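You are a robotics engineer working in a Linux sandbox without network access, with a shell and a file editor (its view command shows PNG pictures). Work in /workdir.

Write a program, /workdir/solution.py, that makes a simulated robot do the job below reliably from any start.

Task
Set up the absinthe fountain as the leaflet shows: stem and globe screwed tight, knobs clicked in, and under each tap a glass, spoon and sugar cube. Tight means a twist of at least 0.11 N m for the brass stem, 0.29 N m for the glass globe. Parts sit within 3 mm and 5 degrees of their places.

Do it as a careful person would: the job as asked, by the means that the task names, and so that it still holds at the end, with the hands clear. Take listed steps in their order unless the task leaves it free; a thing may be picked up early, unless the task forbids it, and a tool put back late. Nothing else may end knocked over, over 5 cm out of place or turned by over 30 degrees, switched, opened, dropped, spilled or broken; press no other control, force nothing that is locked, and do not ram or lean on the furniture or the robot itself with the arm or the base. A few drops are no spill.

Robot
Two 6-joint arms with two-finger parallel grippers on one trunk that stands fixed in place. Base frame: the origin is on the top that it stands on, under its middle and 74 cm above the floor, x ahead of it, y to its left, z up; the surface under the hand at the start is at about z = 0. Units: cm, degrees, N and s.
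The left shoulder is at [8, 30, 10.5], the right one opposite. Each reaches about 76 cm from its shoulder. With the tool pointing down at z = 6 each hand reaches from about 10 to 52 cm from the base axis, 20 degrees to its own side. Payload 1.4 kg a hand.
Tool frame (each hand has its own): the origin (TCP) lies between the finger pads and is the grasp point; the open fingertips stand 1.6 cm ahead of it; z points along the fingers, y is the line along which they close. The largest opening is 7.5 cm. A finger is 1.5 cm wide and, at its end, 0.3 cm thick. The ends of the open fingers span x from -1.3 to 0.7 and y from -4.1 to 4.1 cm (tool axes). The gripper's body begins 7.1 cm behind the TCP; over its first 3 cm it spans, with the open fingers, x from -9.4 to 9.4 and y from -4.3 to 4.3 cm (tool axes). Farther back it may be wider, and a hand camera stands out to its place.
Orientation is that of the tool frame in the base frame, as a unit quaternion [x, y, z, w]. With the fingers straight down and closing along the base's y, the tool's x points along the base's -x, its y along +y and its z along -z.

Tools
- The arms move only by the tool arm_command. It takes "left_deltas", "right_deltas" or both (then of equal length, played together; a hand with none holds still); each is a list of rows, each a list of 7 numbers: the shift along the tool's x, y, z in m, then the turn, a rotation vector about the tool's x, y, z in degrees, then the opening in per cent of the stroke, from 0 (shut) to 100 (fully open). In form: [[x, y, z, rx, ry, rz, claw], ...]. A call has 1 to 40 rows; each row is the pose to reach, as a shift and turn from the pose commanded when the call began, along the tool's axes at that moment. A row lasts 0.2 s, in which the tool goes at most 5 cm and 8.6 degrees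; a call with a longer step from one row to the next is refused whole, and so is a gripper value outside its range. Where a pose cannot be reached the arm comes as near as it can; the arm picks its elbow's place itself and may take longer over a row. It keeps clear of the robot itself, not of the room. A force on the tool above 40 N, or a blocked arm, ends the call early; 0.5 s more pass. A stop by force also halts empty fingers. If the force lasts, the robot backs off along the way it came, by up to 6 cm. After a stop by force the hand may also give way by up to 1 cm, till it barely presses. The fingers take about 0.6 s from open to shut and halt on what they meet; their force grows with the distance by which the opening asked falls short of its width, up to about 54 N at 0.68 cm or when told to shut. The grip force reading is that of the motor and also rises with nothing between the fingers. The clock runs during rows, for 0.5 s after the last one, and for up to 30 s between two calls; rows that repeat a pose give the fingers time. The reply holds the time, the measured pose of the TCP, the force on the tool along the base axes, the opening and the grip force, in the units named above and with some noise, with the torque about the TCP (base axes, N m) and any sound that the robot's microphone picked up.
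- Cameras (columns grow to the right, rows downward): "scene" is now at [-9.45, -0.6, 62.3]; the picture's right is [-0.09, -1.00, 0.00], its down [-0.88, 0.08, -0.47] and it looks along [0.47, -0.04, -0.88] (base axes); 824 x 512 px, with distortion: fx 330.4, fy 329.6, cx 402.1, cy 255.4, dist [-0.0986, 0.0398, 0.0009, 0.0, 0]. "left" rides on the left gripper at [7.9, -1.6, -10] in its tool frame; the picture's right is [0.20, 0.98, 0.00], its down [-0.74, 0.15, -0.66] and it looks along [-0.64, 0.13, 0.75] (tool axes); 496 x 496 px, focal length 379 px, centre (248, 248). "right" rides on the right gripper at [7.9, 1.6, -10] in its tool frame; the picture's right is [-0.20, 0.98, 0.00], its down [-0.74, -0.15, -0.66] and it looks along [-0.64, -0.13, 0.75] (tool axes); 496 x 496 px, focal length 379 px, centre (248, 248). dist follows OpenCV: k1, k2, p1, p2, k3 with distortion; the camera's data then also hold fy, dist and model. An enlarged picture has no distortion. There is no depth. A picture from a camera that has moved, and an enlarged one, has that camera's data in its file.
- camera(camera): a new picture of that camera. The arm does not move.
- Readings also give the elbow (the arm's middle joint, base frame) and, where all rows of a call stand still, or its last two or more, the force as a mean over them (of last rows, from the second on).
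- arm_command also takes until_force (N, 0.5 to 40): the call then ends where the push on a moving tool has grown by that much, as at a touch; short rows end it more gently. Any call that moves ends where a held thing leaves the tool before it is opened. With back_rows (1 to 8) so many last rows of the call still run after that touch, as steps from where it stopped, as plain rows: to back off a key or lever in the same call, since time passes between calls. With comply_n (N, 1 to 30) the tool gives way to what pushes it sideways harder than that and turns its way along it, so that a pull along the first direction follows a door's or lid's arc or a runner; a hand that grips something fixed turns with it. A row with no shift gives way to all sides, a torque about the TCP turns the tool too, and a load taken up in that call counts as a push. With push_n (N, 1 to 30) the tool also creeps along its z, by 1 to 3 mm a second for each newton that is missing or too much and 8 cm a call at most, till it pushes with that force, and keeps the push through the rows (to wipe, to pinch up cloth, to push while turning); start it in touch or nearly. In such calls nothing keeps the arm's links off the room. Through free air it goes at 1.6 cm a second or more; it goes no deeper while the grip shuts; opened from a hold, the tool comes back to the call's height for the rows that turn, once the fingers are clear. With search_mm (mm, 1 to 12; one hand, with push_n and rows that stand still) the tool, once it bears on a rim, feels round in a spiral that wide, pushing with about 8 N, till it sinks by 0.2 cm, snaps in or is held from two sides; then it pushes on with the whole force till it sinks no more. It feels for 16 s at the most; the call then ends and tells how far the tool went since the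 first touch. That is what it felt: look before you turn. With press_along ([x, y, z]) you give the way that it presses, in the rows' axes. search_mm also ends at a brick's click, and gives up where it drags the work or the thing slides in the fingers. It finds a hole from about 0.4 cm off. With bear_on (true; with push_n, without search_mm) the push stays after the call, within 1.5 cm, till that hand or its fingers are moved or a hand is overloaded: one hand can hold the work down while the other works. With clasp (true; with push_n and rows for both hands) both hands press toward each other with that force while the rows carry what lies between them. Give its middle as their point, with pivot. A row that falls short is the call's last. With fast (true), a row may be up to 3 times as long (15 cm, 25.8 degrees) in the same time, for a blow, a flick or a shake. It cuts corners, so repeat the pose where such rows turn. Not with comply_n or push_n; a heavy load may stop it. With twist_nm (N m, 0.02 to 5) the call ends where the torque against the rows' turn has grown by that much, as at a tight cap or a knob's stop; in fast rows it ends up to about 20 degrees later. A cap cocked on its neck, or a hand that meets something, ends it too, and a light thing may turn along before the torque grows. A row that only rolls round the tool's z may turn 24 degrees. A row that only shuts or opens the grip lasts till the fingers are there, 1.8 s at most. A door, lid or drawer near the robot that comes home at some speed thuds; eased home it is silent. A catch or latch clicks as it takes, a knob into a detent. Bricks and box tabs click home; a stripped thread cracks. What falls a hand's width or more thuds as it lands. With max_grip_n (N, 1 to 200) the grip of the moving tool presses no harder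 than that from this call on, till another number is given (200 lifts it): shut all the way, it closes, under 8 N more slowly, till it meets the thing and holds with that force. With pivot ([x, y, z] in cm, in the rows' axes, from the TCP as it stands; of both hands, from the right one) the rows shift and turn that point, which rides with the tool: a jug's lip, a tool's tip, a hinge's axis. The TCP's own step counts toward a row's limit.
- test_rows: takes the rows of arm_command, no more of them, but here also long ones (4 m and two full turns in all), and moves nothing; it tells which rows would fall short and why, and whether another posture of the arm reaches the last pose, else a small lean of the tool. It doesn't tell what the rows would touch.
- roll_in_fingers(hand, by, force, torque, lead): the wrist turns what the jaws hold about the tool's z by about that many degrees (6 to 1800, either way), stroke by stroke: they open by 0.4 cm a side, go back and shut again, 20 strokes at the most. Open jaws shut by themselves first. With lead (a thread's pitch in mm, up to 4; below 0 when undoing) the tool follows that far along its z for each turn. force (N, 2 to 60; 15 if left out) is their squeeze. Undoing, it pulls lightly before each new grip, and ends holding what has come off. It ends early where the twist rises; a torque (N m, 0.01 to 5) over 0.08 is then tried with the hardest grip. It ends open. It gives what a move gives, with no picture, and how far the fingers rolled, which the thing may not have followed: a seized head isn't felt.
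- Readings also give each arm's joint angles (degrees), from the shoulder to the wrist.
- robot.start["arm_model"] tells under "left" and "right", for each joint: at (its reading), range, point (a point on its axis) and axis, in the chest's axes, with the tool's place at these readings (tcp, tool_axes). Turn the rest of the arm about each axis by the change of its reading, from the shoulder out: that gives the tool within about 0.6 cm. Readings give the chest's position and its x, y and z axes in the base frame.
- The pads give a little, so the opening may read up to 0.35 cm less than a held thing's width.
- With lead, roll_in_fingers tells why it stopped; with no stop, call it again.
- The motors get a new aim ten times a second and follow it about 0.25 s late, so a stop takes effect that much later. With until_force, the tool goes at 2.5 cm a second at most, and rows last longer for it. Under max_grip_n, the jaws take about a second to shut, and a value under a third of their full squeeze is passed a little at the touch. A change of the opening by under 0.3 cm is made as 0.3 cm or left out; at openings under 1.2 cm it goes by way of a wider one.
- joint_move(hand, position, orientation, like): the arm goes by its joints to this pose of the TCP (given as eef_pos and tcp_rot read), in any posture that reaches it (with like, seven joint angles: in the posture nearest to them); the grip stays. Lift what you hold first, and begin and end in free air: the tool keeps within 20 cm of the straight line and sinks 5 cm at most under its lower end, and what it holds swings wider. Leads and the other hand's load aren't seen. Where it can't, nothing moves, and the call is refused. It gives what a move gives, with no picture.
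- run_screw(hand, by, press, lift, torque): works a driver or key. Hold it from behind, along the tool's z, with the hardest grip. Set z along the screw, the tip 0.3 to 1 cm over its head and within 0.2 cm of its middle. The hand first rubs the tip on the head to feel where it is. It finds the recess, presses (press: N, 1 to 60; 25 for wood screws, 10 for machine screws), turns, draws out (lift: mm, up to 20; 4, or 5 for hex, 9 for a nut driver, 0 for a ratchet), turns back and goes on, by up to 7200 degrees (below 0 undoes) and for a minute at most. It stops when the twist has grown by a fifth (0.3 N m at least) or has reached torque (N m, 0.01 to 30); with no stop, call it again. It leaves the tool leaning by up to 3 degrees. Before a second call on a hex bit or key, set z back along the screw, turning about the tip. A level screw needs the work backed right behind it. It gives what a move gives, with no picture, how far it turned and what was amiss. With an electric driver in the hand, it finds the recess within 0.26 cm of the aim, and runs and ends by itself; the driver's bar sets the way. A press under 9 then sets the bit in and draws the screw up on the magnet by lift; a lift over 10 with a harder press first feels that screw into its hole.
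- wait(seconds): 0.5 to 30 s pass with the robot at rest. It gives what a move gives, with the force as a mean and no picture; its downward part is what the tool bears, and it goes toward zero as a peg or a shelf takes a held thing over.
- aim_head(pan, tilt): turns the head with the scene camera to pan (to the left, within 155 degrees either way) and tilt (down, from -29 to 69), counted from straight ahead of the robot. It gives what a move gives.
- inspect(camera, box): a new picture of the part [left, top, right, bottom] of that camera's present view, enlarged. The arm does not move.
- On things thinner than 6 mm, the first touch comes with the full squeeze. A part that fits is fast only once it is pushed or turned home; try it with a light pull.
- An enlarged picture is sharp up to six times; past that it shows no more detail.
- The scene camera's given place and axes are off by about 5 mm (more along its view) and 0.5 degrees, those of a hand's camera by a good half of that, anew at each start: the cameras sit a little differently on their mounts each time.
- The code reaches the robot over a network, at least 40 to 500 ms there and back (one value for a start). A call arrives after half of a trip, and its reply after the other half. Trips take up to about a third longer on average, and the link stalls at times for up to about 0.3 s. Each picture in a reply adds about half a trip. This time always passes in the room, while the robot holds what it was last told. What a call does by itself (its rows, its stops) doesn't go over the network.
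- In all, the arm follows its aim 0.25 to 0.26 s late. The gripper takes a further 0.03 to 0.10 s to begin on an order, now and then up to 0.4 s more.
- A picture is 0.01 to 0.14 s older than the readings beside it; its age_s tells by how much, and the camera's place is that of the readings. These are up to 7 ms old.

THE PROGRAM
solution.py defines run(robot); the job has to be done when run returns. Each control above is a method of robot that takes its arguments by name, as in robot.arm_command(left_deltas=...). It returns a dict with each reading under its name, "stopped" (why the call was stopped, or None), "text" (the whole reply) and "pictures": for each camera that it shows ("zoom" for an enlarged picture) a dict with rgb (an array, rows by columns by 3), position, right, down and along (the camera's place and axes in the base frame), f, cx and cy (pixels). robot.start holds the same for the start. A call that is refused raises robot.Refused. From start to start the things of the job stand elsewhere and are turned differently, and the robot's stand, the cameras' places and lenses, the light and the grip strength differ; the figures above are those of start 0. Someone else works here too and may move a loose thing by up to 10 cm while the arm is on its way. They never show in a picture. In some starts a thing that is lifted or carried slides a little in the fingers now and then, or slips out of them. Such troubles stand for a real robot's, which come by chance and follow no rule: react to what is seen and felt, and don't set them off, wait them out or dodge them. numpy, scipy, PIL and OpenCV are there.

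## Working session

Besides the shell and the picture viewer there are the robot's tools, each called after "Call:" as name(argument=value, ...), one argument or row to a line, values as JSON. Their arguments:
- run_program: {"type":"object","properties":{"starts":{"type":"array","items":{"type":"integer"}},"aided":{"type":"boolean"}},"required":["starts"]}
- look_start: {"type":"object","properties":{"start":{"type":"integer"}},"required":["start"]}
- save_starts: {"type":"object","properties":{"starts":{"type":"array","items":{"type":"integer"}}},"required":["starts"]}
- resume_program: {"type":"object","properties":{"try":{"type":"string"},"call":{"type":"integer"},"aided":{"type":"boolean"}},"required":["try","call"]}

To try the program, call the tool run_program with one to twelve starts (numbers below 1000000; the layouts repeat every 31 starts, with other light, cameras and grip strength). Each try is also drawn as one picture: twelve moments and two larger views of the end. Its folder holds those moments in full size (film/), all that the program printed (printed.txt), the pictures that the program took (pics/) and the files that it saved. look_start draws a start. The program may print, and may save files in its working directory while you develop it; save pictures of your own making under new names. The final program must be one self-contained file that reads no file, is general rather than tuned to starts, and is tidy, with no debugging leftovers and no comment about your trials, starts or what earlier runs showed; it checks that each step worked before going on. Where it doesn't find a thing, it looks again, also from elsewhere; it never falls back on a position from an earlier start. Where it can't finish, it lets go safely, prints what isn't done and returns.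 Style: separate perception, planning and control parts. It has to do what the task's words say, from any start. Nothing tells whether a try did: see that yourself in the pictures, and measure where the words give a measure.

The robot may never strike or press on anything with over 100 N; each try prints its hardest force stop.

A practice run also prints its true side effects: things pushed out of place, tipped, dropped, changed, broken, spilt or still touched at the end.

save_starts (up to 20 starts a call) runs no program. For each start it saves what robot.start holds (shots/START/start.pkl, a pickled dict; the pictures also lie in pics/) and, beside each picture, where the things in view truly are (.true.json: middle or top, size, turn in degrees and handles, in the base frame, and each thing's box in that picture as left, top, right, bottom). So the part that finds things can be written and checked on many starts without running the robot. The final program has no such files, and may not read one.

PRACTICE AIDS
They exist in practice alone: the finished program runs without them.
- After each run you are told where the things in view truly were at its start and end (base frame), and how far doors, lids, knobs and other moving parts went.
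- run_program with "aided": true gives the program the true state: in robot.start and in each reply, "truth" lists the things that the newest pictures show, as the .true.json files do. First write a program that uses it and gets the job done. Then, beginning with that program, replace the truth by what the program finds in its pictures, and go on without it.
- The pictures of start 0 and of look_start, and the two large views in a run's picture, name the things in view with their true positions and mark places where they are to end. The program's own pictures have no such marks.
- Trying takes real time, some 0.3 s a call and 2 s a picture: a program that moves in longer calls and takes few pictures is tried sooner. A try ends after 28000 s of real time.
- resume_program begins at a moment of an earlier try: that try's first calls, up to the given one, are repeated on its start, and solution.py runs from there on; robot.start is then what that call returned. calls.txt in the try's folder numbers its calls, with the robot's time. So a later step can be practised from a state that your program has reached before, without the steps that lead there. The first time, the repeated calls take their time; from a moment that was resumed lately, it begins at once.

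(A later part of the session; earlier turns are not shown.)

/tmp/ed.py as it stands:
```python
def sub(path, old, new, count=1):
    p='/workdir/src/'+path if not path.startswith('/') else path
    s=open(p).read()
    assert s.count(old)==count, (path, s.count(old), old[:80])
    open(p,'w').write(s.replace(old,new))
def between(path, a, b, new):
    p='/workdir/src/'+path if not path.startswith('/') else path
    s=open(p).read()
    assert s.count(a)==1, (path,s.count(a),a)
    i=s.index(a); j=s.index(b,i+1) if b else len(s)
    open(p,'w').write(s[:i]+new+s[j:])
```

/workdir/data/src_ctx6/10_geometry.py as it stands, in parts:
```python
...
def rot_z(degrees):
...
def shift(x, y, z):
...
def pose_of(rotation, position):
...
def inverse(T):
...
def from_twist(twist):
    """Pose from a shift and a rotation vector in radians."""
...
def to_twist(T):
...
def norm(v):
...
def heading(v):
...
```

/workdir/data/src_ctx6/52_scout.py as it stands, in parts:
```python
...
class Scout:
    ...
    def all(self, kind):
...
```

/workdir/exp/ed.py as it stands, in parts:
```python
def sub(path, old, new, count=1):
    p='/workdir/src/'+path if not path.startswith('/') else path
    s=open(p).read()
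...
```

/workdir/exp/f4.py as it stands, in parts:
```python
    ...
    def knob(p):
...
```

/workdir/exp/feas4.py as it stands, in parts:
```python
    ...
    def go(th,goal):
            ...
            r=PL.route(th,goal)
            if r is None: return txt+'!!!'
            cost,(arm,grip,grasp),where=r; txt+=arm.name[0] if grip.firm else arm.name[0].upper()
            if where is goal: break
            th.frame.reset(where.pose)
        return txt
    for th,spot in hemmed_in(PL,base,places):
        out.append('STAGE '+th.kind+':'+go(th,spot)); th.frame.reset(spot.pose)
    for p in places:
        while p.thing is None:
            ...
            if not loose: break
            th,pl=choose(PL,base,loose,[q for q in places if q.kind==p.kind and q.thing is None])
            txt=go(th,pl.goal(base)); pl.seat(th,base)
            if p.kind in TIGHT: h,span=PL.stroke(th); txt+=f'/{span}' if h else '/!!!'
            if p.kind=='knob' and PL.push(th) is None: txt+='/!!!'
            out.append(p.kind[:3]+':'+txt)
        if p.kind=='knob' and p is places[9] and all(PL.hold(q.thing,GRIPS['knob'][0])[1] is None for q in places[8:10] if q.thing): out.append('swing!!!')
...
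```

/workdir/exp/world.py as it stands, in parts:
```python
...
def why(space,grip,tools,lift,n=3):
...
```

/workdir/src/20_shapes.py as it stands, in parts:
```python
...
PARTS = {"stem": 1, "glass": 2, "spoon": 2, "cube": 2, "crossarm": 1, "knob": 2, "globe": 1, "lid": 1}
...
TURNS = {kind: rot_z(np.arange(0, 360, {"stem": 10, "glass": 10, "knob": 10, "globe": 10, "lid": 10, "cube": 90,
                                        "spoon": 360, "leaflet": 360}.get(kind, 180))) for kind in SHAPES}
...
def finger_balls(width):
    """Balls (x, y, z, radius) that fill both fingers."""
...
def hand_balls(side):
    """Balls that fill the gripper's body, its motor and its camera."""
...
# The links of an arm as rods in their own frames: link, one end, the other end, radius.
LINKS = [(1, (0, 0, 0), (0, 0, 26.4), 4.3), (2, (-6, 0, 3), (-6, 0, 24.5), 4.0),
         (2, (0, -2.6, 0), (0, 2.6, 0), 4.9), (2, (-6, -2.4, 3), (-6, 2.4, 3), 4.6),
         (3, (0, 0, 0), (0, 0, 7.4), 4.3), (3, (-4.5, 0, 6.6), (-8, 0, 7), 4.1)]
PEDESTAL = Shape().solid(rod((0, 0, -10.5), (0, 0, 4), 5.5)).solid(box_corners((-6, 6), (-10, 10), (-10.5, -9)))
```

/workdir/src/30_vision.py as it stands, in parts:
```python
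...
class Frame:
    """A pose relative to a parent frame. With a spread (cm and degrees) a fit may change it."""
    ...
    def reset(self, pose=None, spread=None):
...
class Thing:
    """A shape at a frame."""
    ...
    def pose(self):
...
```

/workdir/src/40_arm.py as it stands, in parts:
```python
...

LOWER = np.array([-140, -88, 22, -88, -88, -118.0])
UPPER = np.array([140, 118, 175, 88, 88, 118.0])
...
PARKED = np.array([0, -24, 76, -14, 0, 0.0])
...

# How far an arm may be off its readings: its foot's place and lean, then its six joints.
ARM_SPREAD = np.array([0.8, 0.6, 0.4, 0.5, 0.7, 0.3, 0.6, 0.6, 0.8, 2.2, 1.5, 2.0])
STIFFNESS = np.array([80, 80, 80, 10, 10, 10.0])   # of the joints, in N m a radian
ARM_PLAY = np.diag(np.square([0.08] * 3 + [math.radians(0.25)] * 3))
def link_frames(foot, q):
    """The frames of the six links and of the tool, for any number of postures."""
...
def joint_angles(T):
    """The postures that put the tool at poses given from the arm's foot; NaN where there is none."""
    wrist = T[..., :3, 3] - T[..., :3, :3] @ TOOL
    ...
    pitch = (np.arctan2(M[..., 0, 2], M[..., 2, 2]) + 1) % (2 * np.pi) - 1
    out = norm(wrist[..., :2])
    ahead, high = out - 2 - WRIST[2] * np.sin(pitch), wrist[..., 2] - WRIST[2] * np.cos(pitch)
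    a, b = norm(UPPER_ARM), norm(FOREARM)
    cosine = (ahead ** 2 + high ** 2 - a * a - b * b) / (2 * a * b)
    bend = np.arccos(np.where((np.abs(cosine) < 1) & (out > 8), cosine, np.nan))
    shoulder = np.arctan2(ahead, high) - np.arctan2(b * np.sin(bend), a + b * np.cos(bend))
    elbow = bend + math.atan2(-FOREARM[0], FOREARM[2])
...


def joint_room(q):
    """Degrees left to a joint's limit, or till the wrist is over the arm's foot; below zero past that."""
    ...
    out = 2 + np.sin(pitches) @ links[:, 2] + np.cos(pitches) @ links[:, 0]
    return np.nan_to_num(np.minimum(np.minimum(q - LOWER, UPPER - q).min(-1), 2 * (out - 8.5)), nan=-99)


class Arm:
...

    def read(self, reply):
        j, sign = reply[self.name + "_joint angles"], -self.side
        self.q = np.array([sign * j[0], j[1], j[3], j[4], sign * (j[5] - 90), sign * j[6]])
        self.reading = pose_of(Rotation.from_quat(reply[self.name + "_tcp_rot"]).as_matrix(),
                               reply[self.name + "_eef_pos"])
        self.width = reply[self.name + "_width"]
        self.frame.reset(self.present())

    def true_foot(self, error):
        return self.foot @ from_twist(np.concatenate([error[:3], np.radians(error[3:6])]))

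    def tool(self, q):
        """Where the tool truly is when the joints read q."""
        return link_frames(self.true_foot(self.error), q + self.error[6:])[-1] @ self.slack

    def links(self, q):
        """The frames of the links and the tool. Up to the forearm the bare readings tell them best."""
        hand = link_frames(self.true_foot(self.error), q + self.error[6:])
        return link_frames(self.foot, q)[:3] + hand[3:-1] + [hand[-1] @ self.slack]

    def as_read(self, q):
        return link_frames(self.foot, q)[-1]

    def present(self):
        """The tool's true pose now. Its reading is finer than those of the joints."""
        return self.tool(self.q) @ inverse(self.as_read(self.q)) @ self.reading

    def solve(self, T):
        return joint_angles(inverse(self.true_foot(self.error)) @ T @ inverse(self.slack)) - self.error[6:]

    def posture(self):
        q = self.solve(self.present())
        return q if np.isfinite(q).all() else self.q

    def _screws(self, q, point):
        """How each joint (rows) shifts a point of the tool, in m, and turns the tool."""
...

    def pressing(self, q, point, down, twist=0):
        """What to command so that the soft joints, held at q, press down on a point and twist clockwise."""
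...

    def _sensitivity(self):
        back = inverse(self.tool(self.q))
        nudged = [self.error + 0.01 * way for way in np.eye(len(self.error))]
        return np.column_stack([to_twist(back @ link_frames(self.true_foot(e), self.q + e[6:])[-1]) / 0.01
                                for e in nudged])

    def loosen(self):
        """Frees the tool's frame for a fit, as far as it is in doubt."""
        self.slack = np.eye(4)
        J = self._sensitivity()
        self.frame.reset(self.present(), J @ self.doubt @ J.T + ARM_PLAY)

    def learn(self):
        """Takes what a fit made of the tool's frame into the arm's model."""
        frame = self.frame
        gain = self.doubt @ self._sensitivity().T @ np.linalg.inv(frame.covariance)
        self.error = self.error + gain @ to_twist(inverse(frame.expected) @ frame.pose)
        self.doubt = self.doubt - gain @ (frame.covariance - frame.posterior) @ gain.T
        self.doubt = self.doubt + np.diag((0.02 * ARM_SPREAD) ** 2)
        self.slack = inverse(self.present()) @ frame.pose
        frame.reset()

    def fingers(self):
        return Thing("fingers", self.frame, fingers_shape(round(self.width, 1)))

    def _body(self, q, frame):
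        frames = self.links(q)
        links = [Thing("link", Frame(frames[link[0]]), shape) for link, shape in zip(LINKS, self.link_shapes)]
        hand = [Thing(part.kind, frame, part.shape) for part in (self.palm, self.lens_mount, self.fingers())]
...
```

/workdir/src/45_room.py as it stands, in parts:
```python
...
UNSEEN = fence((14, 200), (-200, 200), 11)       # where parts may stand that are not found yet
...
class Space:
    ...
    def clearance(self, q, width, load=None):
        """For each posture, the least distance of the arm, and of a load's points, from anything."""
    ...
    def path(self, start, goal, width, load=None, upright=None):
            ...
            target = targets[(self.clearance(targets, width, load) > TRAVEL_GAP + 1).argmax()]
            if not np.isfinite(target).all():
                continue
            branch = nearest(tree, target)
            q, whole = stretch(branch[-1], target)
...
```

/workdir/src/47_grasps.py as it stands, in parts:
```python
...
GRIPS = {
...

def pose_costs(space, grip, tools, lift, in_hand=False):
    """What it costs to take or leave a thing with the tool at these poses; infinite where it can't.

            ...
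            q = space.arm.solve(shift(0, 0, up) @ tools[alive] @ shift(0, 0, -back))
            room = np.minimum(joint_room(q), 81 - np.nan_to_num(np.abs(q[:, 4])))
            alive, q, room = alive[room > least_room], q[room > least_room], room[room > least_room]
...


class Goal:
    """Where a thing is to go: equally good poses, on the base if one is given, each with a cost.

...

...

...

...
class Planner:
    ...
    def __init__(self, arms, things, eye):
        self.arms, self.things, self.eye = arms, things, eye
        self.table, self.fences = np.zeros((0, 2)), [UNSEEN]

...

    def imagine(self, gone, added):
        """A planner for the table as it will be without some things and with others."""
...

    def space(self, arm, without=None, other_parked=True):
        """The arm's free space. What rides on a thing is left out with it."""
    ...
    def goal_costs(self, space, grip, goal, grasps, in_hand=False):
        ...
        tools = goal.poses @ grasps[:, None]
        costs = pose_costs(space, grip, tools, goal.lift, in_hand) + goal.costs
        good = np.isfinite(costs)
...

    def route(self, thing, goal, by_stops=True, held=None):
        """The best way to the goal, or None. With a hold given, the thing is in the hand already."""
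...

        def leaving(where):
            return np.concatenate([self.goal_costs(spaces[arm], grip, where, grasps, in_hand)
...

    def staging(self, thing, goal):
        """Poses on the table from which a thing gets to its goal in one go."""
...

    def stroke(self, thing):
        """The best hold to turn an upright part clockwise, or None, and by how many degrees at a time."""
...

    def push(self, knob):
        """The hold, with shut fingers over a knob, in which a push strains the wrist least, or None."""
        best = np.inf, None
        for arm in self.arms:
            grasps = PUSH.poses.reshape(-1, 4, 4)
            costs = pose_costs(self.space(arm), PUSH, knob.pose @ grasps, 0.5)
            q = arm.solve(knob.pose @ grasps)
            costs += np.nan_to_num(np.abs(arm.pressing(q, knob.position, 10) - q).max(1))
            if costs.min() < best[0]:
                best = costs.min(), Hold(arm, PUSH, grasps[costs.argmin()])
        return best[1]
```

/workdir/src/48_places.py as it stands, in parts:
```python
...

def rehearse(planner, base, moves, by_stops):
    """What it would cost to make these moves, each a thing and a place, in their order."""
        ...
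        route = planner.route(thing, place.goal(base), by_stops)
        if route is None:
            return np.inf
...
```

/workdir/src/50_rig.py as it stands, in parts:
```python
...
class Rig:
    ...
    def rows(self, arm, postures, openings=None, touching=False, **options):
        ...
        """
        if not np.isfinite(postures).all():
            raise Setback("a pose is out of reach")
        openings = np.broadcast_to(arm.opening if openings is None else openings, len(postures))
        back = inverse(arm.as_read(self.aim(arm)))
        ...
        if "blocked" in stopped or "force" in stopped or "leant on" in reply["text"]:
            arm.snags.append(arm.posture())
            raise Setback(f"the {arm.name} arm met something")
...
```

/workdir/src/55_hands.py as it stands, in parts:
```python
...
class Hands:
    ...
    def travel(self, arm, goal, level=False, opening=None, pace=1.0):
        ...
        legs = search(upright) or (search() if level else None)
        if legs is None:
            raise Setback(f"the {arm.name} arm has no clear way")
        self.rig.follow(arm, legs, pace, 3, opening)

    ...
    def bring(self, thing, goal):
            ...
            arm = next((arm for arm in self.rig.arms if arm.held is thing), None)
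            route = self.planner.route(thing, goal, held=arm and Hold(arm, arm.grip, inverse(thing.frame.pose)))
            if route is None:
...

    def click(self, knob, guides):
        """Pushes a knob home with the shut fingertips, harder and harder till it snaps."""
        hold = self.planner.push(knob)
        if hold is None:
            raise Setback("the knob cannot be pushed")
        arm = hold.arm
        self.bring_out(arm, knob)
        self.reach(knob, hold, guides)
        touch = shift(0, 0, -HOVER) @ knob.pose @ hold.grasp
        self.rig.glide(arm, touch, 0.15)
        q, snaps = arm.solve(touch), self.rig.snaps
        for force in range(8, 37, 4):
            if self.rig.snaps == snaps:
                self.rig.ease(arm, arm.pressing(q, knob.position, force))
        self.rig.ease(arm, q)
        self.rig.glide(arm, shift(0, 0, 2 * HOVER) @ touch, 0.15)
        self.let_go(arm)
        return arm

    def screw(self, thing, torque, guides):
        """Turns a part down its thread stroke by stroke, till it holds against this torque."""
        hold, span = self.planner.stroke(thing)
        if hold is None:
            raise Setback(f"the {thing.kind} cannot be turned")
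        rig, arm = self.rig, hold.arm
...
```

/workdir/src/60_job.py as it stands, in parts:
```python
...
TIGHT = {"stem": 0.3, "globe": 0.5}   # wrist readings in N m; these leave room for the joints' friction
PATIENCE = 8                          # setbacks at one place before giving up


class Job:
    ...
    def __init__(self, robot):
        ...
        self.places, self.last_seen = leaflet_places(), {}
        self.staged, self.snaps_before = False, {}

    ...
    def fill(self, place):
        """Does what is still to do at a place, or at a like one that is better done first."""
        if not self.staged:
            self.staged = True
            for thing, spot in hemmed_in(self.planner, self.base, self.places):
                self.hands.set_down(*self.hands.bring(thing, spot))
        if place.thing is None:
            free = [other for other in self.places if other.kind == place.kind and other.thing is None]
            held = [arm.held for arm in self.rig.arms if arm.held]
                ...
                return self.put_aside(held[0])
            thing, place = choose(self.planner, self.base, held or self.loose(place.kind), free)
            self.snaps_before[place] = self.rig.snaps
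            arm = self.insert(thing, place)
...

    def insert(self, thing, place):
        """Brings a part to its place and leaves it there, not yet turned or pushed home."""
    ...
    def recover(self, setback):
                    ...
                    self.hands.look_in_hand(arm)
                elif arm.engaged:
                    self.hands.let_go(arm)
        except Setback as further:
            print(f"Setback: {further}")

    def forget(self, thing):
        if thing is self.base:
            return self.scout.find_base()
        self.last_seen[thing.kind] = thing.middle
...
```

View /workdir/pics/ov.png

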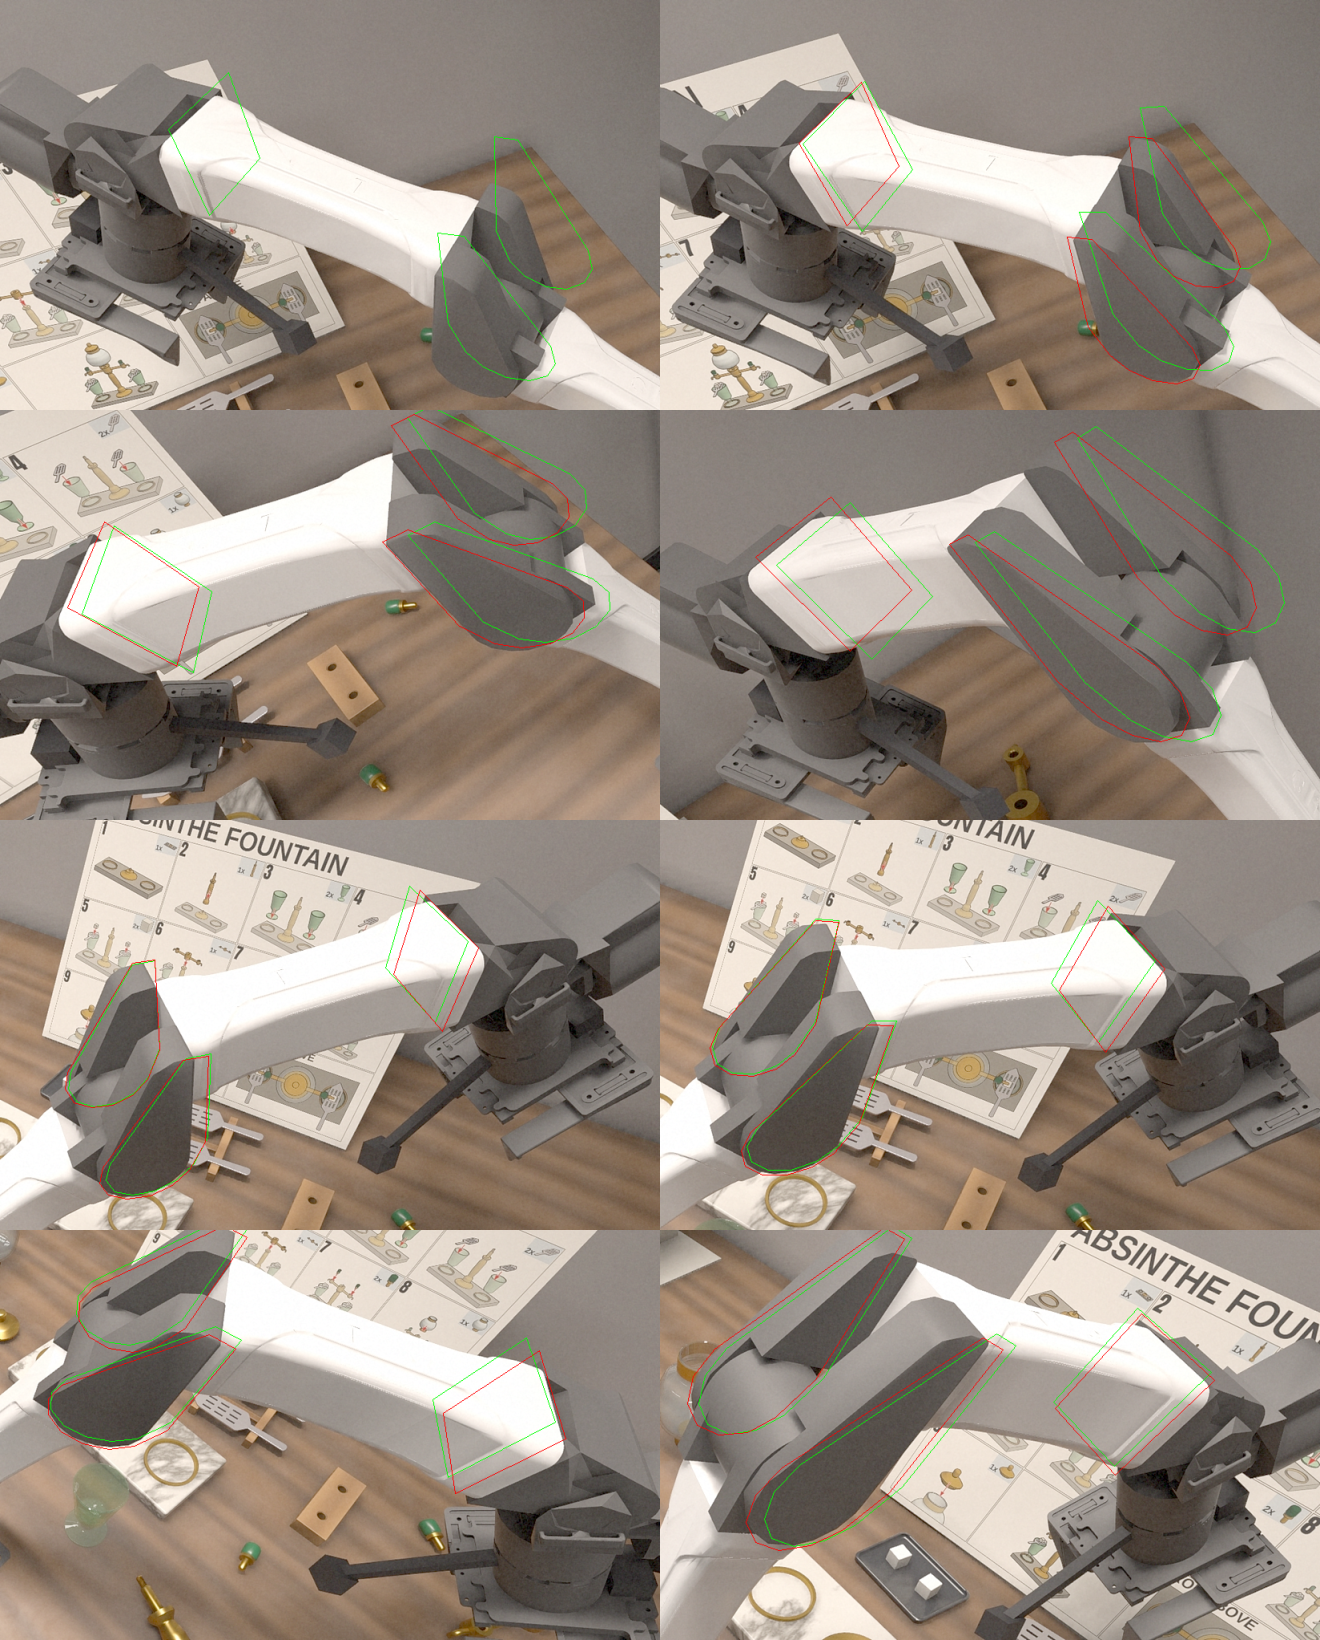

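```bash
cd /workdir; ./py - <<'E'
from ed import *
between('20_shapes.py','LINKS = [','PEDESTAL =','''LINKS = [(1, (0, 0, 0), (0, 0, 26.4), 4.1), (2, (-6, 0, 3), (-6, 0, 24.5), 3.9),
         (2, (0, -1.7, 0), (0, 1.7, 0), 4.4), (2, (-6, -1.7, 1.5), (-6, 1.7, 1.5), 4.2),
         (3, (0, 0, 0), (0, 0, 7.4), 4.3), (3, (-4.5, 0, 6.6), (-8, 0, 7), 4.1)]
''')
sub('40_arm.py','LOWER = np.array([-140, -88, 22,','LOWER = np.array([-140, -88, 28,')
sub('40_arm.py','''# How far an arm may be off its readings: its foot's place and lean, then its six joints.
ARM_SPREAD = np.array([0.8, 0.6, 0.4, 0.5, 0.7, 0.3, 0.6, 0.6, 0.8, 2.2, 1.5, 2.0])''','''# How far an arm's readings may be off: the place and lean of its foot, then its six joints.
ARM_SPREAD = np.array([1.1, 0.7, 0.4, 0.5, 0.7, 0.3, 0.6, 0.6, 0.8, 2.6, 1.9, 2.6])''')
sub('40_arm.py','''given from the arm's foot; NaN where there is none."""''','''given from the arm's foot, or as near as the arm gets."""''')
sub('40_arm.py','''    out = norm(wrist[..., :2])
    ahead, high = out - 2 -''','''    ahead, high = norm(wrist[..., :2]) - 2 -''')
sub('40_arm.py','''    cosine = (ahead ** 2 + high ** 2 - a * a - b * b) / (2 * a * b)
    bend = np.arccos(np.where((np.abs(cosine) < 1) & (out > 8), cosine, np.nan))
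''','''    bend = np.arccos(np.clip((ahead ** 2 + high ** 2 - a * a - b * b) / (2 * a * b), -1, 1))
''')
sub('40_arm.py','np.nan_to_num(np.minimum(np.minimum(q - LOWER, UPPER - q).min(-1), 2 * (out - 8.5)), nan=-99)','np.minimum(np.minimum(q - LOWER, UPPER - q).min(-1), 2 * (out - 8.5))')
between('40_arm.py','    def read(self, reply):','    def _screws','''    def read(self, reply):
        self.reading = pose_of(Rotation.from_quat(reply[self.name + "_tcp_rot"]).as_matrix(),
                               reply[self.name + "_eef_pos"])
        self.width = reply[self.name + "_width"]
        self._update()

    def _update(self):
        self.q = self._posture(self.error)
        self.frame.reset(self.present())

    def _foot_as_read(self, error):
        return self.foot @ from_twist(np.concatenate([error[:3], np.radians(error[3:6])]))

    def _posture(self, error):
        """The true posture behind the present reading, if that has these errors."""
        return joint_angles(inverse(self._foot_as_read(error)) @ self.reading @ self.slack) - error[6:]

    def as_read(self, q):
        """What the tool's pose reads as when the arm truly stands in a posture."""
        return link_frames(self._foot_as_read(self.error), q + self.error[6:])[-1] @ inverse(self.slack)

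    def links(self, q):
        return link_frames(self.foot, q)

    def tool(self, q):
        return self.links(q)[-1]

    def present(self):
        return self.tool(self.q)

    def solve(self, T):
        return joint_angles(inverse(self.foot) @ T)

''')
between('40_arm.py','    def _sensitivity(self):','    def fingers(self)','''    def _sensitivity(self):
        """How the tool's true pose changes with each of the errors."""
        back, reading = inverse(self.present()), self.as_read(self.q)
        columns = []
        for nudge in 0.01 * np.eye(len(self.error)):
            error = self.error + nudge
            changed = link_frames(self._foot_as_read(error), self.q + error[6:])[-1] @ inverse(self.slack)
            columns.append(to_twist(inverse(changed) @ reading) / 0.01)
        return np.column_stack(columns)

    def loosen(self):
        """Frees the tool's frame for a fit, as far as it is in doubt."""
        self.slack = np.eye(4)
        self._update()
        J = self._sensitivity()
        self.frame.reset(spread=J @ self.doubt @ J.T + ARM_PLAY)

    def learn(self):
        """Takes what a fit made of the tool's frame into the arm's model; the slack takes the rest."""
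        frame = self.frame
        gain = self.doubt @ self._sensitivity().T @ np.linalg.inv(frame.covariance)
        self.error = self.error + gain @ to_twist(inverse(frame.expected) @ frame.pose)
        self.doubt = self.doubt - gain @ (frame.covariance - frame.posterior) @ gain.T
        self.doubt = self.doubt + np.diag((0.02 * ARM_SPREAD) ** 2)
        self.slack = inverse(self.reading) @ self.as_read(self.solve(frame.pose))
        self._update()

''')
sub('40_arm.py','back, reading = inverse(self.present()), self.as_read(self.q)\n        columns = []\n','reading, columns = self.as_read(self.q), []\n')
sub('45_room.py','''            if not np.isfinite(target).all():
                continue
''','')
sub('47_grasps.py','81 - np.nan_to_num(np.abs(q[:, 4]))','81 - np.abs(q[:, 4])')
sub('47_grasps.py','np.nan_to_num(np.abs(arm.pressing(q, knob.position, 10) - q).max(1))','np.abs(arm.pressing(q, knob.position, 10) - q).max(1)')
sub('50_rig.py','''        if not np.isfinite(postures).all():
            raise Setback("a pose is out of reach")
''','')
import re
for f in ('50_rig.py','55_hands.py'):
    p='/workdir/src/'+f; s=open(p).read(); open(p,'w').write(s.replace('arm.posture()','arm.q'))
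E
grep -n "posture()\|true_foot\|nan\|isfinite" src/[0-9]*.py; grep -n "count = int" src/45_room.py; ./py exp/feas4.py 0
```

```text
src/47_grasps.py:183:        good = np.isfinite(costs)
src/47_grasps.py:232:        if np.isfinite(first + last).any():
src/47_grasps.py:242:            if np.isfinite(cost) and len(links) >= 120 * len(halts) - 40:
src/47_grasps.py:244:        return Route(cost, holds[hold], Goal(stops[halts[0]] @ turns)) if np.isfinite(cost) else None
src/48_places.py:98:        if np.isfinite(best[0]):
25:        count = int(norm(np.subtract(b, a)) / radius) + 2
 0 ste:rl/100 gla:l gla:r spo:r spo:r cub:r cub:r cro:r kno:r kno:r glo:l/100 lid:l 5.9s
 1 ste:r/100 gla:l gla:r spo:r spo:r cub:r cub:r cro:r kno:r kno:r glo:l/80 lid:l 5.6s
 2 ste:l/100 gla:l gla:l spo:l spo:l cub:l cub:l cro:l kno:r kno:l glo:l/90 lid:l 5.9s
 3 ste:r/100 gla:r gla:l spo:r spo:r cub:r cub:r cro:r kno:l kno:r glo:l/90 lid:l 6.3s
 4 ste:r/100 gla:r gla:l spo:r spo:rl cub:r cub:l cro:r kno:r kno:ll glo:l/80 lid:r 16.0s
 5 ste:r/100 gla:r gla:l spo:l spo:l cub:l cub:l cro:l kno:r kno:r glo:l/80 lid:l 5.2s
 6 ste:r/80 gla:r gla:l spo:l spo:l cub:l cub:l cro:r kno:l kno:r glo:l/90 lid:l 5.5s
 7 ste:r/100 gla:l gla:r spo:r spo:r cub:rr cub:rr cro:r kno:Rr kno:lr glo:l/80 lid:r 27.0s
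 8 ste:r/90 gla:r gla:l spo:l spo:l cub:l cub:l cro:r kno:l kno:!!! glo:l/90 lid:l 6.9s
 9 ste:rr/80 gla:r gla:r spo:r spo:l cub:l cub:l cro:r kno:r kno:r glo:r/60 lid:l 5.4s
10 ste:lr/100 gla:l gla:r spo:l spo:r cub:l cub:l cro:r kno:r kno:r glo:r/90 lid:l 7.2s
11 STAGE knob:R ste:r/100 gla:r gla:r spo:r spo:r cub:r cub:r cro:r kno:r kno:Rr glo:r/60 lid:r 9.3s
12 ste:r/100 gla:l gla:r spo:r spo:r cub:r cub:r cro:r kno:r kno:r glo:r/80 lid:l 6.3s
13 STAGE lid:l ste:r/90 gla:l gla:l spo:l spo:l cub:l cub:l cro:r kno:r kno:lr/!!! glo:lr/70 lid:r 22.1s
14 ste:l/100 gla:l gla:l spo:l spo:l cub:!!! cub:r cro:r kno:rr kno:r glo:l/100 lid:r 15.3s
15 ste:r/100 gla:l gla:r spo:r spo:r cub:l cub:!!! cro:r kno:r kno:rr glo:r/90 lid:r 13.7s
```

```bash
cd /workdir; python - <<'E'
s=open('/workdir/exp/feas4.py').read()
s=s.replace("            if r is None: return txt+'!!!'","""            if r is None:
                if os.environ.get('WHY'):
                    g=GRIPS[th.kind][0]; print('  ',th.kind,th.middle,'->',goal.pose[:3,3],'base',base.position,round(heading(base.pose[:3,0])))
                    for a in rig.arms: why(PL.space(a,th),g,th.pose@g.poses,LIFT)
                    print('   goal')
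                    for a in rig.arms: why(PL.space(a,th),g,goal.poses@g.poses[:,:1],goal.lift)
                return txt+'!!!'""")
s=s.replace("is None: txt+='/!!!'","is None:\n                txt+='/!!!'\n                if os.environ.get('WHY'):\n                    print('  push',th.middle)\n                    for a in rig.arms: why(PL.space(a),PUSH,th.pose@PUSH.poses,.5)")
open('/workdir/exp/feas4.py','w').write(s)
E
WHY=1 ./py exp/feas4.py 0 8 13 14 15
```

```text
   knob [42.3 11.5  0.9] -> [32.83  3.6  17.25] base [32.7 11.1  0. ] -89
     left (24, 21) room 28.6 [-0.39 -0.49 -0.35] [-11.  36.  85.  57.  34. -29.] own 1.96 [(np.float64(-0.5), 'crossarm'), (np.float64(0.2), 'stem')]
     left (11, 21) room 29.1 [-0.58 -0.45 -0.32] [-11.  38.  88.  52.  34. -30.] own -0.58 []
     left (10, 18) room 14.5 [ 0.1  -0.23 -0.62] [-22.  40.  69.  74.   2. -46.] own 3.29 [(np.float64(-0.6), 'crossarm')]
     right (21, 17) room 21.7 [0.05 0.23 0.12] [47. 52. 54. 51. -1. 25.] own 0.05 []
     right (21, 18) room 3.8 [0.3  0.56 0.04] [51. 56. 39. 66.  9. 25.] own 3.15 [(np.float64(0.0), 'crossarm'), (np.float64(0.3), 'stem')]
     right (8, 18) room 3.9 [ 0.13  0.56 -0.01] [51. 56. 39. 66.  9. 25.] own 2.93 [(np.float64(-0.0), 'crossarm'), (np.float64(0.3), 'stem')]
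   goal
     left (13, 9) room 28.9 [0.92 3.19 3.05] [-61.  -1.  97.  51. -45. -48.] own 3.50 []
     left (13, 5) room 29.8 [0.91 3.19 3.07] [-47. -16. 114.  28.  -7.  -5.] own 3.50 []
     left (13, 4) room 29.8 [0.91 3.19 2.98] [-42. -16. 114.  28.   5.   4.] own 3.50 []
     right (21, 2) room 8.0 [0.93 2.59 2.72] [ 26.  20. 100.  45. -71. 106.] own 3.50 []
     right (13, 9) room 24.5 [0.92 3.19 3.05] [66. 13. 81. 56. 47. 51.] own 3.50 []
     right (13, 18) room 38.1 [0.92 3.19 3.05] [ 39.   6.  91.  43. -40. -37.] own 3.50 []
 8 ste:r/90 gla:r gla:l spo:l spo:l cub:l cub:l cro:r kno:l kno:!!! glo:l/90 lid:l 7.5s
  push [18.96 28.7  19.05]
     left ik only: room -3.6 (np.int64(14), np.int64(9)) [array([ -8., -40., 106.,  86.,  -3.,  -5.]), array([ -8., -40., 105.,  87.,  -3.,  -5.]), array([ -9., -39., 100.,  92.,  -3.,  -6.])]
     right ik only: room -14.2 (np.int64(0), np.int64(4)) [array([ 67.,  57.,  14.,  95., -24., 122.]), array([ 67.,  57.,  14.,  95., -24., 122.]), array([ 66.,  55.,  14.,  97., -24., 121.])]
13 STAGE lid:l ste:r/90 gla:l gla:l spo:l spo:l cub:l cub:l cro:r kno:r kno:lr/!!! glo:lr/70 lid:r 22.5s
   cube [47.9 14.8  1.2] -> [33.67 13.9  12.37] base [33.5  4.1  0. ] -91
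     left (1, 2) room 16.5 [0.56 0.16 0.16] [ -14.   39.   71.   70.   -0. -100.] own 2.96 [(np.float64(0.2), 'spoon')]
     left (7, 2) room 16.0 [0.71 0.16 0.22] [ -14.   39.   70.   71.   -0. -100.] own 3.21 [(np.float64(0.2), 'spoon')]
     left (11, 0) room 24.6 [0.02 0.03 0.53] [-8. 38. 81. 57. 44. 84.] own 0.87 [(np.float64(0.6), 'spoon'), (np.float64(0.0), 'globe'), (np.float64(0.5), 'dish'), (np.float64(0.1), 'leaflet')]
     right (5, 2) room 8.5 [-0.54  0.01  0.79] [ 41.  61.  42.  42. -30. -36.] own 0.66 [(np.float64(-0.5), 'spoon'), (np.float64(0.3), 'dish'), (np.float64(0.3), 'rest')]
     right (11, 2) room 8.5 [-0.55  0.17  0.97] [ 41.  61.  42.  43. -30. -36.] own 0.87 [(np.float64(-0.5), 'spoon'), (np.float64(0.5), 'dish'), (np.float64(0.5), 'rest')]
   goal
     left (6, 2) room 9.2 [0.73 2.23 3.14] [ -15.    2.  101.   73.   15. -104.] own 3.50 []
     left (8, 1) room 10.7 [0.69 2.19 3.14] [-30.   9.  89.  72.  -6. -28.] own 3.50 []
     left (8, 0) room 5.7 [0.69 2.19 3.14] [-31.  10.  88.  76.  10.  59.] own 3.50 []
     right (10, 2) room 16.2 [0.52 1.45 2.59] [ 54.  39.  51.  62. -19. -30.] own 3.50 [(np.float64(0.5), 'spoon')]
     right (11, 2) room 39.7 [0.47 1.53 0.96] [ 52.  28.  72.  42. -25. -29.] own 3.50 [(np.float64(0.5), 'spoon'), (np.float64(0.6), 'stem')]
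     right (4, 2) room 16.8 [0.3  1.28 2.37] [ 54.  39.  51.  61. -19. -30.] own 3.50 [(np.float64(0.5), 'glass'), (np.float64(0.3), 'spoon')]
14 ste:l/100 gla:l gla:l spo:l spo:l cub:!!! cub:r cro:r kno:rr kno:r glo:l/100 lid:r 15.7s
   cube [46.   2.5  1.2] -> [ 31.8  -19.9   12.37] base [ 31.8 -10.1   0. ] -90
     left (10, 0) room 41.6 [0.12 1.06 0.47] [-28.  36.  81.  42.  28.  52.] own 0.92 [(np.float64(0.1), 'spoon'), (np.float64(0.5), 'globe')]
     left (4, 0) room 42.1 [-0.01  1.07  0.38] [-28.  37.  81.  42.  28.  52.] own 0.70 [(np.float64(-0.0), 'spoon'), (np.float64(0.5), 'globe')]
     left (8, 0) room 13.6 [-0.04  0.02  0.47] [-35.  52.  51.  69.   9.  49.] own 1.09 [(np.float64(-0.0), 'spoon')]
     right (3, 2) room 17.9 [ 0.52 -0.16 -0.17] [ 35.  51.  48.  68. -21. -58.] own 3.04 [(np.float64(-0.2), 'spoon')]
     right (9, 2) room 17.4 [ 0.35 -0.2  -0.05] [ 36.  53.  45.  69. -20. -57.] own 2.99 [(np.float64(-0.2), 'spoon')]
     right (10, 2) room 31.7 [ 0.29 -0.24  0.21] [ 33.  46.  61.  56. -30. -58.] own 2.92 [(np.float64(-0.2), 'spoon')]
   goal
     left (11, 0) room 22.2 [0.47 1.53 0.96] [-58.  39.  55.  46.  22.  25.] own 3.50 [(np.float64(0.5), 'spoon'), (np.float64(0.6), 'stem')]
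     left (5, 0) room 22.5 [0.26 1.36 0.9 ] [-58.  39.  56.  46.  22.  24.] own 3.50 [(np.float64(0.5), 'glass'), (np.float64(0.3), 'spoon'), (np.float64(0.4), 'stem')]
     right (7, 0) room 1.7 [0.81 2.31 3.31] [ 12.  -2. 101.  81.   0. 102.] own 3.50 []
     right (6, 0) room 6.2 [0.73 2.23 3.14] [  3.  -3. 107.  76. -15.  93.] own 3.50 []
     right (8, 2) room 5.1 [0.69 2.19 3.14] [ 22.   0.  98.  77. -11. -67.] own 3.50 []
15 ste:r/100 gla:l gla:r spo:r spo:r cub:l cub:!!! cro:r kno:r kno:rr glo:r/90 lid:r 14.0s
```

```bash
cd /workdir; ./py - <<'E'
from ed import *
between('47_grasps.py','def pose_costs(','class Goal:','''def pose_costs(space, grip, tools, lift, caution=0):
    """What it costs to take or leave a thing with the tool at these poses; infinite where it can't.

    A caution of 1 widens the margins, and one of -1 narrows them.
    """
    shape, tools, least_room = tools.shape[:-2], tools.reshape(-1, 4, 4), 2.5 + 2 * caution
    stages = [(0, 0, grip.opening, 0.08), (0, lift, grip.width, 0.5), (grip.back, 0, grip.opening, 0.5),
              (grip.back / 2, 0, grip.opening, 0.2), (0, lift / 2, grip.width, 0.2)]
    balls = np.vstack([finger_balls(grip.opening)[:8], hand_balls(space.arm.side)[[0, 3, -1]]])
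    alive = np.flatnonzero((tools[:, 2, :3] @ balls[:, :3].T + tools[:, 2, 3:] > balls[:, 3] - 0.1).all(1))
    costs = np.zeros(len(tools))
    for check in (False, True):
        for back, up, width, needed in stages if check else stages[:3]:
            q = space.arm.solve(shift(0, 0, up) @ tools[alive] @ shift(0, 0, -back))
            room = np.minimum(joint_room(q), 81 - np.abs(q[:, 4]))
            alive, q, room = alive[room > least_room], q[room > least_room], room[room > least_room]
            if check and len(alive):
                gaps = space.clearance(q, width)
                spare = np.maximum(gaps - needed - caution * (0.1 + 0.4 * needed), 0)
                costs[alive] += 2 / room + (q[:, 4] / 170) ** 2 + 0.25 * np.maximum(2 - gaps, 0) + 0.2 / (spare + 0.25)
                alive = alive[spare > 0]
    result = np.full(len(tools), np.inf)
    result[alive] = costs[alive]
    return result.reshape(shape)


''')
sub('47_grasps.py','self.table, self.fences = np.zeros((0, 2)), [UNSEEN]','self.table, self.fences, self.caution = np.zeros((0, 2)), [UNSEEN], 0')
between('47_grasps.py','    def imagine(','    def space(','''    def imagine(self, gone=(), added=(), caution=None):
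        """A planner for the table as it will be without some things and with others."""
        planner = copy.copy(self)
        planner.things = [thing for thing in self.things if thing not in gone] + list(added)
        planner.caution = self.caution if caution is None else caution
        return planner

''')
sub('47_grasps.py','pose_costs(space, grip, tools, goal.lift, in_hand) + goal.costs','pose_costs(space, grip, tools, goal.lift, -1 if in_hand else self.caution) + goal.costs')
between('47_grasps.py','    def route(self','        def leaving','''    def route(self, thing, goal, by_stops=True):
        """The best way to the goal from the table or from the hand that holds the thing, or None."""
        spaces = {arm: self.space(arm, thing) for arm in self.arms}
        held = next((Hold(arm, arm.grip, inverse(thing.frame.pose)) for arm in self.arms if arm.held is thing), None)
        families = [(arm, grip, grip.poses[:, 0], False) for arm in self.arms for grip in GRIPS[thing.kind]]
        holding = np.concatenate([grip.costs for _, grip, *_ in families])
        holds, first = [], []
        for arm, grip, *_ in families:
            costs = pose_costs(spaces[arm], grip, thing.pose @ grip.poses, LIFT, self.caution) + (np.inf if held else 0)
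            holds += [Hold(arm, grip, row[turn]) for row, turn in zip(grip.poses, costs.argmin(1))]
            first += list(costs.min(1) + grip.costs)
        if held:
            families.append((held.arm, held.grip, held.grasp[None], True))
            holds, first, holding = holds + [held], first + [0], np.append(holding, np.inf)

''')
between('47_grasps.py','    def staging(','    def stroke(','''    def staging(self, thing, goal, present):
        """Poses on the table, free now as well, from which a thing will get to its goal in one go."""
        both = self.imagine(added=[other for other in present.things if other not in self.things])
        others = self.imagine([thing])
        handy = (pose for pose in both.stops(thing, goal)[0][:300]
                 if others.route(Thing(thing.kind, Frame(pose)), goal, False))
        return np.array(list(itertools.islice(handy, 20)))

''')
between('47_grasps.py','    def push(self',None,'''    def push(self, knob):
        """The hold in which pushing a knob strains the wrist least, or None. Fingertips on top serve best."""
        best = np.inf, None
        for arm, grip in itertools.product(self.arms, (PUSH, GRIPS["knob"][0])):
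            grasps = grip.poses.reshape(-1, 4, 4)
            costs = pose_costs(self.space(arm, None if grip is PUSH else knob), grip, knob.pose @ grasps, 0.5)
            q = arm.solve(knob.pose @ grasps)
            costs += np.abs(arm.pressing(q, knob.position, 10) - q).max(1) + 5 * (grip is not PUSH)
            if costs.min() < best[0]:
                best = costs.min(), Hold(arm, grip, grasps[costs.argmin()])
        return best[1]
''')
between('48_places.py','def rehearse(',None,'''Rehearsal = collections.namedtuple("Rehearsal", "cost thing place stuck after")


def rehearse(planner, base, things, places):
    """Tries in the mind each order in which like things may go to their places, and returns the best.

    It tells which thing goes first and where, which get stuck, and how the table is afterward.
    """
    for by_stops in (False, True):
        options = []
        for ordered, filled in itertools.product(*map(itertools.permutations, (things, places))):
            cost, stuck, ahead = 0, [], planner
            for thing, place in zip(ordered, filled):
                route = ahead.route(thing, place.goal(base), by_stops)
                cost += route.cost if route else 60
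                stuck += [] if route else [(thing, place, ahead)]
                ahead = ahead.imagine([thing], [Thing(thing.kind, Frame(base.pose @ place.pose))])
            options.append(Rehearsal(cost, ordered[0], filled[0], stuck, ahead))
        best = min(options, key=lambda option: option.cost)
        if not best.stuck:
            break
    return best


def foresee(planner, base, things, places):
    """Rehearses the rest of the job with wide margins: what it costs, and which things get stuck."""
    planner, cost, stuck = planner.imagine(caution=1), 0, []
    for kind, group in itertools.groupby(places, lambda place: place.kind):
        like = [thing for thing in things if thing.kind == kind]
        if like:
            step = rehearse(planner, base, like, list(group))
            planner, cost, stuck = step.after, cost + step.cost, stuck + step.stuck
    return cost, stuck


def hemmed_in(planner, base, things, places):
    """The things that the half-built fountain will put out of reach, each with better spots for it.

    The spoons' handles may point to either side; while none is laid, the better side is taken.
    """
    spoons = [place for place in places if place.kind == "spoon"]
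    options = []
    for _ in range(2 if len(spoons) == 2 else 1):
        for place in spoons if len(spoons) == 2 else ():
            place.pose = place.pose @ rot_z(180)
        options.append((*foresee(planner, base, things, places), [place.pose for place in spoons]))
    _, stuck, poses = min(options, key=lambda option: option[0])
    for place, pose in zip(spoons, poses):
        place.pose = pose
    for thing, place, ahead in stuck:
        spots = ahead.staging(thing, place.goal(base), planner) if thing.kind != "spoon" else []
        if len(spots):
            yield thing, Goal(spots[:, None] @ TURNS[thing.kind])
''')
between('55_hands.py','            route = self.planner.route(thing, goal, held=','            if route is None:','''            route = self.planner.route(thing, goal) or self.planner.imagine(caution=-1).route(thing, goal)
''')
sub('55_hands.py','''        if legs is None:
            raise''','''        if legs is None:
            arm.snags.append(goal)
            raise''')
between('55_hands.py','    def click(self','    def screw(','''    def click(self, knob, guides):
        """Pushes a knob home, harder and harder till it snaps."""
        hold = self.planner.push(knob)
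        if hold is None:
            raise Setback("the knob cannot be pushed")
        rig, arm, hover = self.rig, hold.arm, HOVER * (hold.grip is PUSH)
        self.bring_out(arm, knob)
        self.reach(knob, hold, guides)
        touch = shift(0, 0, -hover) @ knob.pose @ hold.grasp
        if hover:
            rig.glide(arm, touch, 0.15)
        else:
            self.shut_on(knob, hold)
        q, snaps = arm.solve(touch), rig.snaps
        for force in range(8, 37, 4):
            if rig.snaps == snaps:
                rig.ease(arm, arm.pressing(q, knob.position, force))
        rig.ease(arm, q)
        if hover:
            rig.glide(arm, shift(0, 0, 2 * hover) @ touch, 0.15)
        self.let_go(arm)
        return arm

''')
sub('60_job.py','''        if not self.staged:
            self.staged = True
            for thing, spot in hemmed_in(self.planner, self.base, self.places):
                self.hands.set_down(*self.hands.bring(thing, spot))
        if place.thing is None:
''','''        if place.thing is None:
''')
sub('60_job.py','''            thing, place = choose(self.planner, self.base, held or self.loose(place.kind), free)
''','''            if self.stagings and not held:
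                self.stage()
            _, thing, place, *_ = rehearse(self.planner, self.base, held or self.loose(place.kind), free)
''')
sub('60_job.py','''    def insert(self''','''    def stage(self):
        """Moves the parts that would be out of reach when their turn comes."""
        while self.stagings:
            self.stagings -= 1
            free = [place for place in self.places if place.thing is None]
            things = [thing for kind in PARTS for thing in self.loose(kind)]
            moves = 0
            for thing, spots in hemmed_in(self.planner, self.base, things, free):
                if self.planner.route(thing, spots):
                    self.hands.set_down(*self.hands.bring(thing, spots))
                    moves += 1
            self.stagings *= moves > 0

    def insert(self''')
sub('60_job.py','self.staged, self.snaps_before = False, {}','self.stagings, self.snaps_before = STAGINGS, {}')
sub('60_job.py','''PATIENCE = 8                          # setbacks at one place before giving up
''','''PATIENCE = 8                          # setbacks at one place before giving up
STAGINGS = 4                          # rounds of moving parts to where they can be reached
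''')
sub('60_job.py','''        if thing is self.base:
            return''','''        self.stagings = STAGINGS
        if thing is self.base:
            return''')
sub('60_job.py','''                elif arm.engaged:
                    self.hands.let_go(arm)
''','''                elif arm.engaged:
                    self.hands.let_go(arm)
                elif arm.snags and norm(arm.q - PARKED) > 8:
                    self.hands.rise(arm, 3)
''')
F='/workdir/exp/feas4.py'
between(F,'    for th,spot in hemmed_in','    for p in places:','''    for rnd in range(4):
        n=0
        for th,spot in hemmed_in(PL,base,[t for t in things if t.kind in PARTS],places):
            t=go(th,spot); out.append('STAGE '+th.kind+':'+t)
            if '!' not in t:
                h=PL.route(th,spot,False).hold; c=PL.goal_costs(PL.space(h.arm,th),h.grip,spot,h.grasp[None])[0]; th.frame.reset(spot.poses[c.argmin()]); n+=1
        if not n: break
    out.append('%.0fs'%(time.time()-t0))
''')
sub(F,"th,pl=choose(PL,base,loose,[q for q in places if q.kind==p.kind and q.thing is None])","_,th,pl,*_=rehearse(PL,base,loose,[q for q in places if q.kind==p.kind and q.thing is None])")
sub(F,"            out.append(p.kind[:3]","            if p.kind=='knob' and PL.push(th) and PL.push(th).grip is not PUSH: txt+='/grip'\n            out.append(p.kind[:3]")
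E
(./py exp/feas4.py 0 0 1 2 3 4 5 6 7 9 10 > /tmp/a.txt &  ./py exp/feas4.py 0 8 11 12 13 14 15 > /tmp/b.txt; wait); cat /tmp/a.txt /tmp/b.txt
```

```text
 0 33s ste:rl/100 gla:l gla:r spo:r spo:r cub:r cub:r cro:r kno:r kno:r glo:l/100 lid:l 42.9s
 1 10s ste:r/100 gla:l gla:r spo:r spo:r cub:r cub:r cro:r kno:r kno:r glo:l/80 lid:l 18.1s
 2 8s ste:l/100 gla:l gla:l spo:l spo:l cub:l cub:l cro:l kno:r kno:l glo:l/90 lid:l 16.9s
 3 9s ste:r/100 gla:r gla:l spo:r spo:r cub:r cub:r cro:r kno:l kno:r glo:l/90 lid:l 19.7s
 4 28s ste:r/100 gla:r gla:l spo:r spo:rl cub:r cub:l cro:r kno:r kno:ll glo:l/80 lid:r 52.8s
 5 14s ste:r/100 gla:r gla:l spo:l spo:l cub:l cub:l cro:l kno:r kno:r glo:l/80 lid:l 24.2s
 6 32s ste:r/80 gla:r gla:l spo:l spo:l cub:l cub:l cro:r kno:l kno:r glo:l/90 lid:l 42.8s
 7 48s ste:r/100 gla:l gla:r spo:r spo:r cub:r cub:r cro:r kno:ll kno:Rr glo:l/80 lid:r 88.6s
 9 6s ste:rr/80 gla:r gla:r spo:r spo:l cub:l cub:l cro:r kno:r kno:r glo:r/60 lid:l 12.2s
10 8s ste:lr/100 gla:l gla:r spo:r spo:r cub:l cub:l cro:r kno:r kno:r glo:r/90 lid:l 16.3s
 8 23s ste:r/90 gla:r gla:l spo:rl spo:r cub:l cub:l cro:r kno:l kno:Rr glo:l/90 lid:l 52.9s
11 STAGE knob:R 27s ste:r/100 gla:r gla:r spo:r spo:r cub:r cub:r cro:r kno:r kno:r glo:r/60 lid:r 31.6s
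12 10s ste:r/100 gla:l gla:r spo:r spo:r cub:r cub:r cro:r kno:r kno:r glo:r/80 lid:l 20.7s
13 42s ste:r/90 gla:l gla:l spo:l spo:l cub:l cub:l cro:r kno:r kno:Lr/grip glo:lr/70 lid:lr 82.4s
14 31s ste:l/100 gla:l gla:l spo:r spo:r cub:l cub:l cro:r kno:rr kno:r glo:l/100 lid:r 57.8s
15 29s ste:r/100 gla:l gla:r spo:r spo:r cub:l cub:r cro:r kno:r kno:rr glo:r/90 lid:r 59.9s
```

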